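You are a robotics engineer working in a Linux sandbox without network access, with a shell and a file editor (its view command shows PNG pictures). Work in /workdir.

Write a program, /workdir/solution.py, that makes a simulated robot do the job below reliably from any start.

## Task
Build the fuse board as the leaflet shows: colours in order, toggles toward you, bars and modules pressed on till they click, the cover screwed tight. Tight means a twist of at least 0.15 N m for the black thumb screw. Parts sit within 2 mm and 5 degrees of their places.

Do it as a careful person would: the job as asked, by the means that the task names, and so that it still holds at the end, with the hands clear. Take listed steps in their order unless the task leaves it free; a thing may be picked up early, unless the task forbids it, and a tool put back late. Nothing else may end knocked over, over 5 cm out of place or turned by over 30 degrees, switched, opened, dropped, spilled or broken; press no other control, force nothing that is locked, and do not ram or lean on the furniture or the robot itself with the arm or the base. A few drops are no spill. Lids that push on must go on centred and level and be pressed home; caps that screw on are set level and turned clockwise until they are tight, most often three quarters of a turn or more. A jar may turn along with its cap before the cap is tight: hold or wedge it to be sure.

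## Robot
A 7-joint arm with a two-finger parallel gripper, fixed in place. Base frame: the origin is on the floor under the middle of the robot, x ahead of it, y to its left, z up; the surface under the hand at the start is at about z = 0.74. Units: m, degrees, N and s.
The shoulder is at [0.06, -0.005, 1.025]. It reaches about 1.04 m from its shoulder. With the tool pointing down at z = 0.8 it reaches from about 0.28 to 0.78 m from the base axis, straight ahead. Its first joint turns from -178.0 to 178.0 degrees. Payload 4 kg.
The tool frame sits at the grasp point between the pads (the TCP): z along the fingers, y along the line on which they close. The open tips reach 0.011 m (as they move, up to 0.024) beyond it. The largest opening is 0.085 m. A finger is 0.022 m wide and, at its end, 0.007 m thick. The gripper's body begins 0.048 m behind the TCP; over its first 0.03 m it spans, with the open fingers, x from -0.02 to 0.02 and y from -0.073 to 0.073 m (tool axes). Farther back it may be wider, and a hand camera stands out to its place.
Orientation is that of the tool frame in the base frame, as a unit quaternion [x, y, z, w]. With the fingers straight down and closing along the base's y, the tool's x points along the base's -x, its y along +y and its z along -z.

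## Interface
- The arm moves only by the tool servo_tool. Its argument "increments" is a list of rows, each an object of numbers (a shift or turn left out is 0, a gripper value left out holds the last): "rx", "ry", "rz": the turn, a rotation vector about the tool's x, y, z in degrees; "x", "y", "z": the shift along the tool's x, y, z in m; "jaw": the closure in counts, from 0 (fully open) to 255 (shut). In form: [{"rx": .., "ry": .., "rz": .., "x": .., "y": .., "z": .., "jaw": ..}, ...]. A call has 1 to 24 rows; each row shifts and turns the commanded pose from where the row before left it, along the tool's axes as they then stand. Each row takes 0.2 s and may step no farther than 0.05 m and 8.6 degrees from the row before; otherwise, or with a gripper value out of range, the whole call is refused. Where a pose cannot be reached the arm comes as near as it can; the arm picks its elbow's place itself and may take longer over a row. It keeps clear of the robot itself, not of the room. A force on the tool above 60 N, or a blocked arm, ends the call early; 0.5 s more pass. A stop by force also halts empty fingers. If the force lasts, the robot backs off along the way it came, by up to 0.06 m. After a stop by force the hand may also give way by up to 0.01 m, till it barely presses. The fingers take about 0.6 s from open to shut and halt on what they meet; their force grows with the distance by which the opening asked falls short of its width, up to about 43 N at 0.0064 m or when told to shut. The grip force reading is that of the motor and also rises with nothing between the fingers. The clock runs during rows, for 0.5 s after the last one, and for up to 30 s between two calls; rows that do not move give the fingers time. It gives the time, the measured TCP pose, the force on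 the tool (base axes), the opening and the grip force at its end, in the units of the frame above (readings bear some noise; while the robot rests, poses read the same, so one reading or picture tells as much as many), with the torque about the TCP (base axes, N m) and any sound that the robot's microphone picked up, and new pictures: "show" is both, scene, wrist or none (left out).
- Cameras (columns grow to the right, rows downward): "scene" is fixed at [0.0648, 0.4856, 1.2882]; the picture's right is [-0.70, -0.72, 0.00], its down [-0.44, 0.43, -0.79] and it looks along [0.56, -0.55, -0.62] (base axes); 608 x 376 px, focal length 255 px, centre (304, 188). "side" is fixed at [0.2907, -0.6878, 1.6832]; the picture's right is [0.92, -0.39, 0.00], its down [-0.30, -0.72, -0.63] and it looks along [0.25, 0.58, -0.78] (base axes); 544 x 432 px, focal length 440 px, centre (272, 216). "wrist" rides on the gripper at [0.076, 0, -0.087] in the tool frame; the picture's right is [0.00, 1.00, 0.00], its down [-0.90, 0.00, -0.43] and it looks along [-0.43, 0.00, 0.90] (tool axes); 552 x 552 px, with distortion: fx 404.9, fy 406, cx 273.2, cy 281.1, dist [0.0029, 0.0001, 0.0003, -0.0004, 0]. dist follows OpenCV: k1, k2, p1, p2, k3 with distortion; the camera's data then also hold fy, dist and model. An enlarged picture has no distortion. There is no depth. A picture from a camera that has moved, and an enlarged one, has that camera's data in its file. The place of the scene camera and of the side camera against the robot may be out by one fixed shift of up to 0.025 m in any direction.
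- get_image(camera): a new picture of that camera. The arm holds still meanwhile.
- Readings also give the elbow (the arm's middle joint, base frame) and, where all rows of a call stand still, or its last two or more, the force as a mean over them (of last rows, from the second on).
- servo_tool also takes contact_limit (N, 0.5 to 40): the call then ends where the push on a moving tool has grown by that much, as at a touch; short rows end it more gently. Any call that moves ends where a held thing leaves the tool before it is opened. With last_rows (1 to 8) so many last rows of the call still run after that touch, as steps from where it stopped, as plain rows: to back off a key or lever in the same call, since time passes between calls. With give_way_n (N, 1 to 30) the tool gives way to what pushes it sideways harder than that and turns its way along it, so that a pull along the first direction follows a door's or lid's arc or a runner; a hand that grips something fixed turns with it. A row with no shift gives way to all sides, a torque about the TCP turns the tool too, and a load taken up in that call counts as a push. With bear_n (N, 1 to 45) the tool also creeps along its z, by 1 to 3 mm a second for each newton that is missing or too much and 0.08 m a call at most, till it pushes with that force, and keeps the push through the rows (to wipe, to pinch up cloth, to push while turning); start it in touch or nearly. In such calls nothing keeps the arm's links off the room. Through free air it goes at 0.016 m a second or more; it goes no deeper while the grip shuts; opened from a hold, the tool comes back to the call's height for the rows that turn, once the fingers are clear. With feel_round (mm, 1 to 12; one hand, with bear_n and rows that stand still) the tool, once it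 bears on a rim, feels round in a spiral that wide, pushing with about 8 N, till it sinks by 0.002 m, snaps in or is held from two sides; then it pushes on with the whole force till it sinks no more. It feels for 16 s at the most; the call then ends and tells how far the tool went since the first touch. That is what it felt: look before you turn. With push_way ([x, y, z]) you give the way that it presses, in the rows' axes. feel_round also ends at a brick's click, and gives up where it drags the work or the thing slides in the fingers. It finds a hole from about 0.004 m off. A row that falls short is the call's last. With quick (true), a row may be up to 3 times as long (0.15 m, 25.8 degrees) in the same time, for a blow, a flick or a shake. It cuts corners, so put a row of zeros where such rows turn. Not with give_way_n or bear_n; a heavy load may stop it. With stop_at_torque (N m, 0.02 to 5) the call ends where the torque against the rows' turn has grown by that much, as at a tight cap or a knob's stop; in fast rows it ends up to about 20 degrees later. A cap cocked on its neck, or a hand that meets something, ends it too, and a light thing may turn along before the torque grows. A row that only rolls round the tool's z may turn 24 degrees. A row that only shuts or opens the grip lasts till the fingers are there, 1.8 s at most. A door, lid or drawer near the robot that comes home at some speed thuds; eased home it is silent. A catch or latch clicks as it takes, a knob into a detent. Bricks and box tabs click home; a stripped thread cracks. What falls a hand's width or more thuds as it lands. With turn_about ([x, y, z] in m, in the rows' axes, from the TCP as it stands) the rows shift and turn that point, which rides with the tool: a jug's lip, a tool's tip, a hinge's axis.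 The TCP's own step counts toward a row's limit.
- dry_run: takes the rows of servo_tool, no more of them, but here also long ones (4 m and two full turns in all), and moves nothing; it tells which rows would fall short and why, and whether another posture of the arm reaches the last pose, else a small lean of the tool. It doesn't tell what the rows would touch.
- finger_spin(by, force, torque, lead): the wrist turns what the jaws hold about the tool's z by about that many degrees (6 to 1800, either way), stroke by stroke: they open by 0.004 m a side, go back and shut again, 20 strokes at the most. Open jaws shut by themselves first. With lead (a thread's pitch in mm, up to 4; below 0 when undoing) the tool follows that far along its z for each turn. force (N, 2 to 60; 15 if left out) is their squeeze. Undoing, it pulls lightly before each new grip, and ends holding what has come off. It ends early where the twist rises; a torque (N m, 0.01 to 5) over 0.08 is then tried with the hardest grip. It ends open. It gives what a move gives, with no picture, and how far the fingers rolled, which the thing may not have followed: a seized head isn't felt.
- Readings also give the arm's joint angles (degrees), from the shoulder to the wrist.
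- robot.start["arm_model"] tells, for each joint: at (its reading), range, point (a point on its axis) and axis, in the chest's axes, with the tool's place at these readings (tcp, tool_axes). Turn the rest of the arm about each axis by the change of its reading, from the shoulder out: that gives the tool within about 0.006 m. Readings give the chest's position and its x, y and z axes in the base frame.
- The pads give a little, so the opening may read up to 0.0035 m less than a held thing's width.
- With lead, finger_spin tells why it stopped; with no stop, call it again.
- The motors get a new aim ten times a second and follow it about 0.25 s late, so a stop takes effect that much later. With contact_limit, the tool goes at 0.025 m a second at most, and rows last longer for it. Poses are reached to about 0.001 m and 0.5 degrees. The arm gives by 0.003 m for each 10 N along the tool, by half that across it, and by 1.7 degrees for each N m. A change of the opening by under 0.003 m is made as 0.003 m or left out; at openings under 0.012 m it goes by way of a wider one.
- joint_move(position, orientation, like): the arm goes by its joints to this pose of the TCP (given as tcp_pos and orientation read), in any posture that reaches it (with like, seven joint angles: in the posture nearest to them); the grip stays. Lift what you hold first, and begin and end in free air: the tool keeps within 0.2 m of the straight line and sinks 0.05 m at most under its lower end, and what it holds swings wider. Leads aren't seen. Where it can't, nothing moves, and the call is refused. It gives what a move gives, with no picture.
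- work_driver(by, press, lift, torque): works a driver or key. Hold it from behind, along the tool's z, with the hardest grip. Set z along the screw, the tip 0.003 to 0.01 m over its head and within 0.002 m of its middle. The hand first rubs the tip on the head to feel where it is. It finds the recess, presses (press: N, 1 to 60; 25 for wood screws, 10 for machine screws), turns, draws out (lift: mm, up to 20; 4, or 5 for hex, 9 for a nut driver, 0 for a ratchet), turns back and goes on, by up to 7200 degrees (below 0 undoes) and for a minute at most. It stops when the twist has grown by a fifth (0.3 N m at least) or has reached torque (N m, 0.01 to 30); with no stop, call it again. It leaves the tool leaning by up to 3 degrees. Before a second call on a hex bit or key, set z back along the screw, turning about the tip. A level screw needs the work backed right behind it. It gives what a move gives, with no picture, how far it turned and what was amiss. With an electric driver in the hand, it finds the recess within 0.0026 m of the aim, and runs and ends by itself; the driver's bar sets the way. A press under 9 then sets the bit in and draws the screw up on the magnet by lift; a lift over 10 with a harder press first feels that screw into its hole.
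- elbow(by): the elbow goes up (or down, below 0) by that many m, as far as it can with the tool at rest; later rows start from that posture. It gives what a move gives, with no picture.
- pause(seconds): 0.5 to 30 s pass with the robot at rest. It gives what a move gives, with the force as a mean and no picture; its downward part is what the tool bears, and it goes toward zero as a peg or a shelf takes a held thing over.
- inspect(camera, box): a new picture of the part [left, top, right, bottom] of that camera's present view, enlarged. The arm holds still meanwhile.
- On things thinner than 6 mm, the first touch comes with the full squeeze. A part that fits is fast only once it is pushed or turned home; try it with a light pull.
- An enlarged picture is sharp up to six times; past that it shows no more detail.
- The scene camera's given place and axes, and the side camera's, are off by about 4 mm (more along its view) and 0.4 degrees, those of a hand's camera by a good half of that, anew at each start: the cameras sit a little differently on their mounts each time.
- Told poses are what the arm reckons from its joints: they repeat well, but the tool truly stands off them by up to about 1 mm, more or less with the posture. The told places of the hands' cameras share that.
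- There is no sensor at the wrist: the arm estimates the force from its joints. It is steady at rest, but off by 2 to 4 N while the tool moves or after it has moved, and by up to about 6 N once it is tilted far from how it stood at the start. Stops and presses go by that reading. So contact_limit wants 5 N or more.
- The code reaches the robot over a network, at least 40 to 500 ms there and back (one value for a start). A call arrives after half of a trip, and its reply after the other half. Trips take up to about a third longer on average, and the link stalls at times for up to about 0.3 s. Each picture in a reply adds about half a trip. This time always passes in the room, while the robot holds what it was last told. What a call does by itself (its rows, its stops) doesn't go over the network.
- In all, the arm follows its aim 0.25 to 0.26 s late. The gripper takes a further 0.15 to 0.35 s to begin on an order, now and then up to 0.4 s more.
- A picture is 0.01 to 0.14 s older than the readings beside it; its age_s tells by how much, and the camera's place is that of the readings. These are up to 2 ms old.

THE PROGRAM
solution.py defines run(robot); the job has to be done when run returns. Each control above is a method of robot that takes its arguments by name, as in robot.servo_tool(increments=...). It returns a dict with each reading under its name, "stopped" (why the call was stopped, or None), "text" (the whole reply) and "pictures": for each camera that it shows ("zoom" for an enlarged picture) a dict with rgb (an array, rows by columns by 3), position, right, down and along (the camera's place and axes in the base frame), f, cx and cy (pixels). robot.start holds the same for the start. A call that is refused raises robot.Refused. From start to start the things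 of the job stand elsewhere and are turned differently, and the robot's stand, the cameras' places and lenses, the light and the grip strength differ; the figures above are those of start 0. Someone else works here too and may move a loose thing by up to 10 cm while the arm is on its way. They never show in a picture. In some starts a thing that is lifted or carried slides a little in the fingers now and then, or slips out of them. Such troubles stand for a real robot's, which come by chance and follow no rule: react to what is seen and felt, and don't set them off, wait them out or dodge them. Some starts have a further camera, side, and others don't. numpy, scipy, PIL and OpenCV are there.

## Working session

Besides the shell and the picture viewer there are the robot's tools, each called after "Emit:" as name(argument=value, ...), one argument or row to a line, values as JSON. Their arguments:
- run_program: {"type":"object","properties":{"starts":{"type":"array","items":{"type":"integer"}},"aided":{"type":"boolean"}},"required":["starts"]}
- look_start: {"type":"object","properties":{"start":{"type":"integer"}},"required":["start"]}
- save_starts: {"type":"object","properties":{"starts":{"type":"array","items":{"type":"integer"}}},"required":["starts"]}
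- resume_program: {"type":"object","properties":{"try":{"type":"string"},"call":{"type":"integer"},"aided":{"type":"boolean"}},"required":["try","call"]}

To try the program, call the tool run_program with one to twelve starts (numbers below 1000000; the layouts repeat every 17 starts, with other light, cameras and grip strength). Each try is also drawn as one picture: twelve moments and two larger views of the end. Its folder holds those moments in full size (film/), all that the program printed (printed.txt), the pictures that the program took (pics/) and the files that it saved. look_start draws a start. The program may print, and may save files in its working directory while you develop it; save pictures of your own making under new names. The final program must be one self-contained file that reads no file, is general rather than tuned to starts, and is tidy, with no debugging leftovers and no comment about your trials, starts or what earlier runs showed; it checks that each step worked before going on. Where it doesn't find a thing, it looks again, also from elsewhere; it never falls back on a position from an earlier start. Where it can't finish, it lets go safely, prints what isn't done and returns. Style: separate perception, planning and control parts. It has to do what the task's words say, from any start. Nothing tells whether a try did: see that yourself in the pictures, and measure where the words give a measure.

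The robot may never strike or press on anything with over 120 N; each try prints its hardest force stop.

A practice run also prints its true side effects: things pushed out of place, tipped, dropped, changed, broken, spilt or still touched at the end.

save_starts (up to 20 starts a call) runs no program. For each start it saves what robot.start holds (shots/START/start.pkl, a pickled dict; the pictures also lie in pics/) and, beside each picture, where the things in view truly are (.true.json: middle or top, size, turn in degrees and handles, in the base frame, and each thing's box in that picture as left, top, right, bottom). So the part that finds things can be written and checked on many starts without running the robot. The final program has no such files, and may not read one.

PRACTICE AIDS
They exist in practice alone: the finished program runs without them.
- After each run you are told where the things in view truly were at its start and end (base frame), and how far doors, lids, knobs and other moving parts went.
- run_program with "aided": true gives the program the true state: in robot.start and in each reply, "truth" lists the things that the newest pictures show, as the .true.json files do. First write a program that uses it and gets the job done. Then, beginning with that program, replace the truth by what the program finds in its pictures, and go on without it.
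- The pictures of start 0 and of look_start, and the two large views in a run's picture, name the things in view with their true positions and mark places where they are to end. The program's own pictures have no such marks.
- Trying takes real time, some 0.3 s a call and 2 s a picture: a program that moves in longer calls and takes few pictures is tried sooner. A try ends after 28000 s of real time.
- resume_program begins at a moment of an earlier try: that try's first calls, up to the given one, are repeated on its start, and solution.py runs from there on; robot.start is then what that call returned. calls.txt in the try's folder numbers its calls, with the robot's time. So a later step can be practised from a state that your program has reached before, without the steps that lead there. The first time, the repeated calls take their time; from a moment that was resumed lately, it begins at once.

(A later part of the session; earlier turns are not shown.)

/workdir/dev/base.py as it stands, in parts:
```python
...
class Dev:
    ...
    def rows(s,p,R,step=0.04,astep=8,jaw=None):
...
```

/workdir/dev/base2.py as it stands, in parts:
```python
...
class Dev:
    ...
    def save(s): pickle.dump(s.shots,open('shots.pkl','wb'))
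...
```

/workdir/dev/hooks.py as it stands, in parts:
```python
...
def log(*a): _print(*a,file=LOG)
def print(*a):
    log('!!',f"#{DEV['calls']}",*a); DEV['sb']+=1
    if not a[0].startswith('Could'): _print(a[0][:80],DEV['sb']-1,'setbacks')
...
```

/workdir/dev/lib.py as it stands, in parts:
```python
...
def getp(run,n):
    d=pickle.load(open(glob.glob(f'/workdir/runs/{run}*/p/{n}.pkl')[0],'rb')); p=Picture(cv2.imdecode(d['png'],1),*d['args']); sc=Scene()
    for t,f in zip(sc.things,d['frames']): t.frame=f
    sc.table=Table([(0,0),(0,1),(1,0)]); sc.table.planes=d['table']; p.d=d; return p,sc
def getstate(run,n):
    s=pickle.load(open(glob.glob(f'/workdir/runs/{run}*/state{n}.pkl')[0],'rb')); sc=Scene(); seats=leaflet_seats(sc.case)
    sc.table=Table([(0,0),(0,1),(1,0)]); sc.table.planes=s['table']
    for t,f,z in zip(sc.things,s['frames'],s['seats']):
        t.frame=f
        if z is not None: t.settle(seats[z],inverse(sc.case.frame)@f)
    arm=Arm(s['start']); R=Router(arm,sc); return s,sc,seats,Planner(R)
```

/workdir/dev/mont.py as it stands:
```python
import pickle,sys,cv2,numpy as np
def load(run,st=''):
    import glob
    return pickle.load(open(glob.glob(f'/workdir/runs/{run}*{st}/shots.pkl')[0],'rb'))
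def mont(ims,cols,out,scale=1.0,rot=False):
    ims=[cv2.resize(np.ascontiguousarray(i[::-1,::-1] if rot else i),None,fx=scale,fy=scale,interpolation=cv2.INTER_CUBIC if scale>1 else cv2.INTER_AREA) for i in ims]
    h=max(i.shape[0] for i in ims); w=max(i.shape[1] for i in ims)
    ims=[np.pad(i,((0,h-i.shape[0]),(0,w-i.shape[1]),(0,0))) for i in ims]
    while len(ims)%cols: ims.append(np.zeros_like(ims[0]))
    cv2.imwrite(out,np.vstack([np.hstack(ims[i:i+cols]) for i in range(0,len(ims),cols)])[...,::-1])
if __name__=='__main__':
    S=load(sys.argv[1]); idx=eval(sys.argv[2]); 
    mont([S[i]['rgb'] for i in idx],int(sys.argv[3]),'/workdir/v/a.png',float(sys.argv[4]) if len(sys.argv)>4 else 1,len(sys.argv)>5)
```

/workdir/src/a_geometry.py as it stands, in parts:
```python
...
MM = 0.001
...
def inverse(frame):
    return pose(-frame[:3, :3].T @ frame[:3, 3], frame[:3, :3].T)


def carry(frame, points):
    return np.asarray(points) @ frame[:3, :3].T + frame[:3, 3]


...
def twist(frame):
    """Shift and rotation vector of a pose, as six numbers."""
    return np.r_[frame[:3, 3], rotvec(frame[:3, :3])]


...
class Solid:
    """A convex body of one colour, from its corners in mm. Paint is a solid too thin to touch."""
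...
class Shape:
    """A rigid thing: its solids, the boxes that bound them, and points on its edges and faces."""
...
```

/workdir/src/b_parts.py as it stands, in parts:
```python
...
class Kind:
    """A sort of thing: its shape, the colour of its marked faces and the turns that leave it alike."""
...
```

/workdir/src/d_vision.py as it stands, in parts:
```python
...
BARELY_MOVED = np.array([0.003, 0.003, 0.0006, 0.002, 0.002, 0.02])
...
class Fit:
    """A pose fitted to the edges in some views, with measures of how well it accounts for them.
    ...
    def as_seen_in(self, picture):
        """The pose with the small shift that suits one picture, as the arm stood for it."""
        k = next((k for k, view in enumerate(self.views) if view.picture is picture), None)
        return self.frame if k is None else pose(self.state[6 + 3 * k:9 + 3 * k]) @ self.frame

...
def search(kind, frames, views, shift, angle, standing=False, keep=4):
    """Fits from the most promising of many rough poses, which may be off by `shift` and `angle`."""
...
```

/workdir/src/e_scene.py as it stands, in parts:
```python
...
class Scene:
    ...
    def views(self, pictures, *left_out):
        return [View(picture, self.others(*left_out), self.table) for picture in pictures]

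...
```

View /workdir/v/a.png

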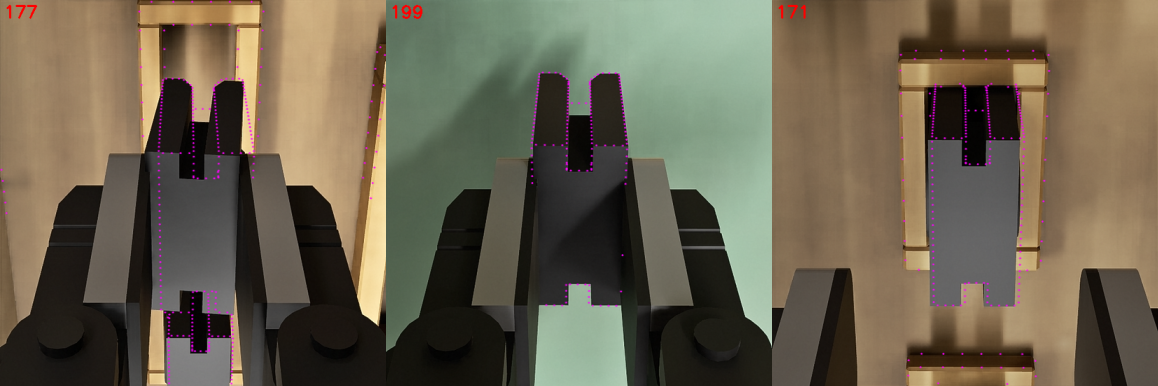

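```bash
cd /workdir && sed -n 89,215p src/a_geometry.py
```

```text
class Solid:
    """A convex body of one colour, from its corners in mm. Paint is a solid too thin to touch."""

    def __init__(self, corners_mm, colour, paint=False):
        self.corners = np.array(corners_mm, float) * MM
        self.colour, self.paint = colour, paint
        hull = ConvexHull(self.corners)
        keys = np.round(hull.equations * (1e4, 1e4, 1e4, 1e6)) + 0.0
        _, first, face = np.unique(keys, axis=0, return_index=True, return_inverse=True)
        face = face.ravel()
        self.planes = hull.equations[first]
        self.triangles = [(corner, face[k]) for k, corner in enumerate(hull.simplices)]
        self.edges = [(*np.delete(hull.simplices[k], j), face[k], face[other])
                      for k in range(len(face)) for j, other in enumerate(hull.neighbors[k])
                      if face[k] < face[other]]
        self.low, self.high = self.corners.min(0), self.corners.max(0)

    def holds(self, points):
        return (points @ self.planes[:, :3].T + self.planes[:, 3]).max(-1) < 0


def block(x, y, z, colour, bevel=0.0):
    """A box over the ranges x, y and z; a single number means that far to either side of zero."""
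    ranges = np.array([(-r, r) if np.isscalar(r) else r for r in (x, y, z)], float)
    middle, half = ranges.mean(1), abs(ranges[:, 1] - ranges[:, 0]) / 2
    signs = np.array(list(itertools.product((-1, 1), repeat=3)))
    insets = (1 - np.eye(3)) * bevel if bevel else np.zeros((1, 3))
    return Solid([middle + sign * (half - inset) for sign in signs for inset in insets], colour)


def patch(x, y, z, colour):
    """Paint over the ranges x and y, on a level face at height z."""
    solid = block(x, y, (z - 0.05, z + 0.05), colour)
    solid.paint = True
    return solid


def prism(outline, axis, ends, colour):
    """An outline in the two other coordinates, drawn out along axis 0, 1 or 2."""
    return Solid([np.insert(np.array(p, float), axis, end) for p in outline for end in ends], colour)


def lathe(centre, axis, profile, colour, sides=16, paint=False):
    """A body of revolution from (radius, place along the axis) pairs."""
    ring = [(math.cos(a), math.sin(a)) for a in np.arange(sides) * 2 * math.pi / sides]
    return Solid([np.insert(np.add(centre, np.multiply(radius, spoke)), axis, place)
                  for radius, place in profile for spoke in ring], colour, paint)


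def disc(centre, axis, place, radius, colour):
    return lathe(centre, axis, [(radius, place - 0.05), (radius, place + 0.05)], colour, paint=True)


class Shape:
    """A rigid thing: its solids, the boxes that bound them, and points on its edges and faces."""

    def __init__(self, solids, spacing=2 * MM):
        self.solids, self.spacing = solids, spacing
        self.bodies = [s for s in solids if not s.paint]
        self.corners = np.vstack([s.corners for s in self.bodies])
        self.middle = (self.corners.min(0) + self.corners.max(0)) / 2
        self.hull = self.corners[ConvexHull(self.corners).vertices]
        self.radius = np.linalg.norm(self.corners - self.middle, axis=1).max()
        self.boxes = Boxes(np.array([(s.low + s.high) / 2 for s in self.bodies]),
                           np.tile(np.eye(3), (len(self.bodies), 1, 1)),
                           np.array([(s.high - s.low) / 2 for s in self.bodies]))
        low, high = self.corners.min(0), self.corners.max(0)
        self.outline = Boxes(self.middle[None], np.eye(3)[None], (high - low)[None] / 2)
        filling = np.random.default_rng(0).uniform(low, high, (1000, 3))
        self.filling = filling[self.holds(filling)]
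        self._sample_edges()

    def holds(self, points):
        inside = np.zeros(points.shape[:-1], bool)
        for solid in self.bodies:
            near = ((points > solid.low) & (points < solid.high)).all(-1)
            inside[near] |= solid.holds(points[near])
        return inside

    def _sample_edges(self):
        """Keeps the edges that show on the union: not buried ones, nor seams in a flat face."""
        rows = []
        for index, solid in enumerate(self.solids):
            for i, j, f, g in solid.edges:
                a, b = solid.corners[i], solid.corners[j]
                length = np.linalg.norm(b - a)
                if length < 0.7 * MM:
                    continue
                count = max(1, round(length / (self.spacing / 2 if solid.paint else self.spacing)))
                for t in (np.arange(count) + 0.5) / count:
                    rows.append((*(a + t * (b - a)), *((b - a) / length), *solid.planes[f, :3],
                                 *solid.planes[g, :3], index, i, j, t))
        rows = np.array(rows)
        points, along, first = rows[:, :3], rows[:, 3:6], rows[:, 6:9]
        angles = (np.arange(16) + 0.5) * math.pi / 8
        ring = (np.cos(angles)[:, None] * first[:, None]
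                + np.sin(angles)[:, None] * np.cross(along, first)[:, None])
        buried = self.holds(points[:, None] + 0.2 * MM * ring).sum(1)
        paint = np.array([s.paint for s in self.solids])[rows[:, 12].astype(int)]
        rows = rows[np.where(paint, ~self.holds(points) & (buried < 14), (buried != 8) & (buried < 14))]
        self.edge_points, self.edge_along = rows[:, :3], rows[:, 3:6]
        self.edge_normals = rows[:, 6:12].reshape(-1, 2, 3)
        self.edge_owner = rows[:, 12].astype(int)
        self.edge_source = rows[:, 13:]
        self.edge_sharp = (self.edge_normals[:, 0] * self.edge_normals[:, 1]).sum(1) < 0.75

    def hides(self, eye, points):
        """Which points this shape hides from the eye (all in the shape's frame)."""
        hidden = np.zeros(len(points), bool)
        rays = points - eye
        reach = 1 - 0.3 * MM / np.linalg.norm(rays, axis=1)
        for solid, crossed in zip(self.bodies, self.boxes.crossed(eye, rays, reach).T):
            if crossed.any():
                hidden[crossed] |= ray_hits(solid.planes, eye, rays[crossed], reach[crossed])
        return hidden


def ray_hits(planes, eye, rays, reach):
    """Whether rays from the eye pass through a convex body before the fraction `reach` of them."""
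    rate = rays @ planes[:, :3].T
    rate = np.where(abs(rate) < 1e-12, 1e-12, rate)
    cut = -(planes[:, :3] @ eye + planes[:, 3] + 0.02 * MM) / rate
    enter = np.where(rate < 0, cut, 0).max(1)
    leave = np.where(rate > 0, cut, np.inf).min(1)
    return (enter < leave) & (enter < reach)
```

```bash
cd /workdir && cat > dev/t2.py <<'EOF'
exec(open('/workdir/dev/lib.py').read())
import re
def assembly(base, parts):
    solids = list(base.shape.solids)
    for part in parts:
        place = inverse(base.frame) @ part.frame
        solids += [Solid(carry(place, s.corners) / MM, part.kind.colour if s.colour == "own" else s.colour, s.paint) for s in part.shape.solids]
    return Kind(base.kind.name, Shape(solids, base.shape.spacing))
def vec(s): return np.array([float(x) for x in s.split()])
res=[]
for run in ['019_start35','019_start38','019_start39','019_start40','019_start42','019_start46']:
    cur=None; rows=[]
    for l in open(f'/workdir/runs/{run}/log.txt'):
        if l.startswith('=='): st=int(l.split('call')[1].split()[0]); step=int(l.split()[1]); name=l.split()[4]
        if l.startswith(' hold'): n=int(l.split()[1])
        if l.startswith(' line_up'): cur=dict(n=n,st=st,name=name,step=step,old=vec(re.search(r'\[(.*?)\]',l)[1]),snap=False)
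        if cur and 'snap' in l: cur['snap']=True
        if cur and cur['snap'] and 'bear=2 ' in l: cur['rel']=vec(re.search(r'rel\[(.*?)\]',l)[1]); rows.append(cur); cur=None
    print(run)
    for r in rows:
        s,sc,seats,P=getstate(run,r['st']); p,sc2=getp(run,r['n'])
        for t,t2 in zip(sc.things,sc2.things):
            if t.seat is None: t.frame=t2.frame
        seated=[t for t in sc.parts if t.seat]; t0=time.time(); K=assembly(sc.case,seated); t1=time.time()
        seat=seats[len(seated)]; views=sc.views([p],sc.case,*seated)
        out=[]
        for sl,re_ in ((BARELY_MOVED,(4,2.5,1.5,.8,.5)),(BARELY_MOVED/3,(1.5,1.5,.8,.5))):
            f=Fit(K,sc.case.frame,views,sl,seat.frame,re_); o=twist(inverse(seat.frame)@f.as_seen_in(p)@seat.place)[:3]*1000; out.append(o)
        true=r['rel']+r['old'][:3]; side=(inverse(sc.case.frame)@p.frame)[0,3]-seat.place[0,3]
        res.append(np.r_[true,r['old'][:3],out[0],out[1],side,int(run[-2:]),r['step']])
        print(f"  {r['name'][:6]:6} {'L' if side<0 else 'R'} true{true.round(1)} old{r['old'][:3]} new{out[0].round(1)} {out[1].round(1)} sup{f.support:.2f} {t1-t0:.1f}s")
np.save('/tmp/res.npy',res)
EOF
python dev/t2.py > /tmp/t2.txt; sed -n 1,40p /tmp/t2.txt | sed -e 's/  */ /g' -e 's/\[ /[/g' -e 's/ \]/]/g'; python - <<'EOF'
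import numpy as np
np.set_printoptions(precision=2,suppress=True)
r=np.load('/tmp/res.npy'); t=r[:,:3]
for n,e in (('multi',0*t),('old',r[:,3:6]),('new wide',r[:,6:9]),('new tight',r[:,9:12]),('half',r[:,9:12]/2)):
    d=t-e; print(n,'mean',d.mean(0),'rms',np.sqrt((d**2).mean(0)),'max',abs(d).max(0))
for s in np.unique(r[:,13]):
  for side in (-1,1):
    m=(r[:,13]==s)&(np.sign(r[:,12])==side)
    if m.any(): print(s,side,m.sum(),'true',t[m].mean(0),t[m].std(0),'new',r[m,9:12].mean(0),r[m,9:12].std(0))
EOF
```

```text
019_start35
 blue R true[0.3 0.2 -0.3] old[0.4 0.3 0.6] new[-0.4 -0.3 0.6] [-0.5 -0.3 0.5] sup0.63 0.1s
 green R true[-0.4 -0.3 -0.3] old[0.6 0. -0.] new[0.6 0. -0.] [0.5 0.2 0.1] sup0.57 0.2s
 red R true[0. -0.6 1.2] old[-0.6 0.7 0.8] new[-0.6 0.8 0.8] [-0.7 0.8 0.5] sup0.64 0.3s
 teal R true[-0.1 -0.2 1.1] old[-0.7 -0.3 0.6] new[-0.7 -0.3 0.7] [-0.6 -0.2 0.5] sup0.59 0.4s
 black R true[-0.9 -0.7 0.9] old[-1. -0.6 0.4] new[-0.8 -0.6 0.5] [-0.7 -0.6 0.4] sup0.63 0.5s
 yellow R true[-0.3 -0.8 1.3] old[-0.7 -0.5 0.8] new[-0.9 -0.4 0.7] [-0.9 -0.4 0.5] sup0.64 0.5s
 blue R true[-1.1 -0.5 0.8] old[-0.9 -0.7 0.7] new[-1.1 -0.6 0.7] [-1.1 -0.6 0.5] sup0.65 0.6s
 orange R true[-0.2 -0.8 1.3] old[-0.8 -0.7 0.7] new[-0.9 -0.6 0.7] [-0.9 -0.6 0.5] sup0.64 0.6s
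 purple R true[-1. -0.6 0.9] old[-0.6 -0.7 0.5] new[-0.7 -0.7 0.4] [-0.7 -0.6 0.3] sup0.64 0.7s
 green R true[-0.6 -1. 1.2] old[-0.8 -0.7 0.5] new[-0.8 -0.6 0.4] [-0.8 -0.6 0.2] sup0.64 0.7s
 blank R true[0.3 -0.6 1.4] old[-1.3 -0.9 0.7] new[-1.3 -0.9 0.8] [-0.1 -0.8 0.4] sup0.42 0.8s
 blank R true[-0.3 -1.1 0.2] old[-1.1 -1. 0.7] new[-1.2 -1. 0.5] [-1.2 -0.9 0.3] sup0.63 0.8s
 comb R true[-1.5 -1.2 0.8] old[-0. -0.3 0.1] new[-0.5 0.4 0.3] [-0.5 0.4 0.1] sup0.54 0.9s
019_start38
 blue L true[2.6 2.1 -2.3] old[2.4 0.7 0.5] new[-2.4 -0.7 0.5] [-0.2 -0.7 0.5] sup0.60 0.1s
 green L true[-1.7 0.8 -0.1] old[-1.1 1.1 -0.3] new[-1.1 1.1 -0.3] [-1. 0.7 -0.2] sup0.50 0.2s
 red R true[0.7 0.9 0.3] old[1.1 -0.1 0.1] new[1. -0.1 0.1] [0.9 -0. 0.1] sup0.67 0.3s
 teal R true[0.5 1.1 0.4] old[1. 0.2 0.2] new[1. 0.2 0.2] [0.9 0.3 0.1] sup0.66 0.4s
 black R true[0.2 0.6 1.] old[1.1 -0.2 0.4] new[1.4 -0.1 0.4] [1. -0.1 0.2] sup0.61 0.4s
 yellow L true[-1.2 1.2 1.2] old[-1. -0.5 0.4] new[-1.1 -0.4 0.4] [-1. -0.4 0.2] sup0.63 0.5s
 blue R true[0.3 1.1 1.6] old[1.2 0.1 0.5] new[0.9 0.2 0.4] [0.7 0.3 0.] sup0.61 0.5s
 orange R true[-0.2 1.3 1.4] old[1.3 0.1 0.4] new[0.9 0.3 0.1] [0.8 0.3 -0.] sup0.61 0.6s
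 purple R true[0.1 1.6 1.4] old[1. -0. 0.6] new[0.5 0.3 -0.] [0.5 0.3 -0.] sup0.63 0.7s
 green R true[-0.2 1.4 1.7] old[1. 0.2 0.6] new[0.8 0.5 0.1] [0.7 0.5 -0.] sup0.64 0.7s
019_start39
 blue L true[2.3 0.4 1.1] old[1.5 -0.1 0.9] new[-1.5 0.1 0.9] [-0.1 0.1 0.7] sup0.60 0.1s
 green L true[-0.7 1.3 -1.5] old[-1.1 0. -0.2] new[-1.1 -0.1 -0.1] [-1.1 -0. -0.1] sup0.53 0.2s
 red R true[0.6 0.1 1.] old[0.2 -1.1 0.2] new[0.2 -1.1 0.3] [0.2 -1. 0.2] sup0.71 0.3s
 teal L true[0.7 -0.7 -0.4] old[-2. -0.1 0.4] new[-1.6 -0.1 0.3] [-0.4 -0.1 0.3] sup0.56 0.4s
 black R true[0.1 0.5 1.6] old[0.4 -1.2 0.5] new[0.4 -1.2 0.5] [0.2 -1.2 0.3] sup0.63 0.4s
 yellow R true[0.4 0.4 1.4] old[0.5 -1. 0.5] new[0.3 -0.9 0.5] [0.2 -0.9 0.3] sup0.65 0.5s
 blue R true[0. 0.5 1.6] old[0.8 -1.4 0.5] new[0.5 -1.4 0.5] [0.4 -1.3 0.3] sup0.65 0.5s
 orange R true[0.1 0.3 1.5] old[0.6 -1.4 0.7] new[0.4 -1.4 0.6] [0.2 -1.3 0.3] sup0.65 0.6s
 purple L true[-0.9 0.5 1.2] old[-0.5 -0.3 0.7] new[-1.4 -0.2 0.5] [-0.8 -0.1 0.3] sup0.55 0.7s
 green L true[-0.5 0.9 1.2] old[-2. -0.3 0.7] new[-1.8 -0.2 0.5] [-1.2 -0.1 0.2] sup0.57 0.7s
019_start40
 blue L true[0.3 3. -5.7] old[0.1 0.2 0.3] new[0.1 0.2 0.3] [0.1 0.2 0.3] sup0.57 0.1s
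 green R true[0.6 0.3 0.9] old[1.5 0.2 0.5] new[1.4 0.2 0.6] [1.4 0.2 0.5] sup0.71 0.2s
 red L true[-0.2 0.4 0.4] old[0.2 0.7 0.7] new[0.2 0.8 0.7] [0.1 0.8 0.4] sup0.71 0.3s
multi mean [0.   0.24 0.  ] rms [0.88 0.84 1.49] max [2.6 3.  5.7]
old mean [-0.12  0.15 -0.38] rms [0.73 0.98 1.46] max [2.7 2.8 6. ]
new wide mean [ 0.05  0.11 -0.38] rms [0.99 1.05 1.49] max [4.99 2.84 6.03]
new tight mean [ 0.06  0.09 -0.25] rms [0.72 1.02 1.49] max [2.85 2.83 6.02]
half mean [ 0.03  0.16 -0.12] rms [0.73 0.87 1.48] max [2.72 2.92 5.86]
35.0 1 13 true [-0.45 -0.63  0.81] [0.53 0.37 0.56] new [-0.63 -0.33  0.37] [0.42 0.49 0.14]
38.0 -1 3 true [-0.1   1.37 -0.4 ] [1.92 0.54 1.44] new [-0.73 -0.15  0.18] [0.34 0.59 0.3 ]
38.0 1 7 true [0.2  1.14 1.11] [0.31 0.31 0.52] new [0.79 0.23 0.04] [0.14 0.2  0.08]
39.0 -1 5 true [0.18 0.48 0.32] [1.2  0.67 1.09] new [-0.72 -0.05  0.27] [0.4  0.08 0.27]
39.0 1 5 true [0.24 0.36 1.42] [0.22 0.15 0.22] new [ 0.25 -1.14  0.28] [0.09 0.16 0.06]
40.0 -1 4 true [ 0.25  1.   -0.9 ] [0.47 1.16 2.78] new [0.29 0.3  0.31] [0.53 0.56 0.05]
40.0 1 9 true [ 1.31  0.58 -0.37] [0.56 0.15 1.34] new [1.02 0.33 0.33] [0.43 0.15 0.1 ]
42.0 -1 4 true [-0.23  0.02 -1.47] [0.24 0.72 2.33] new [-0.03 -0.43  0.11] [0.36 0.52 0.05]
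42.0 1 9 true [-0.57 -0.21 -0.98] [0.32 0.45 0.89] new [-0.36  0.79  0.23] [0.17 0.13 0.15]
46.0 1 12 true [-0.34  0.11 -0.33] [0.56 0.67 1.02] new [-0.32  0.81  0.22] [0.19 0.3  0.18]
```

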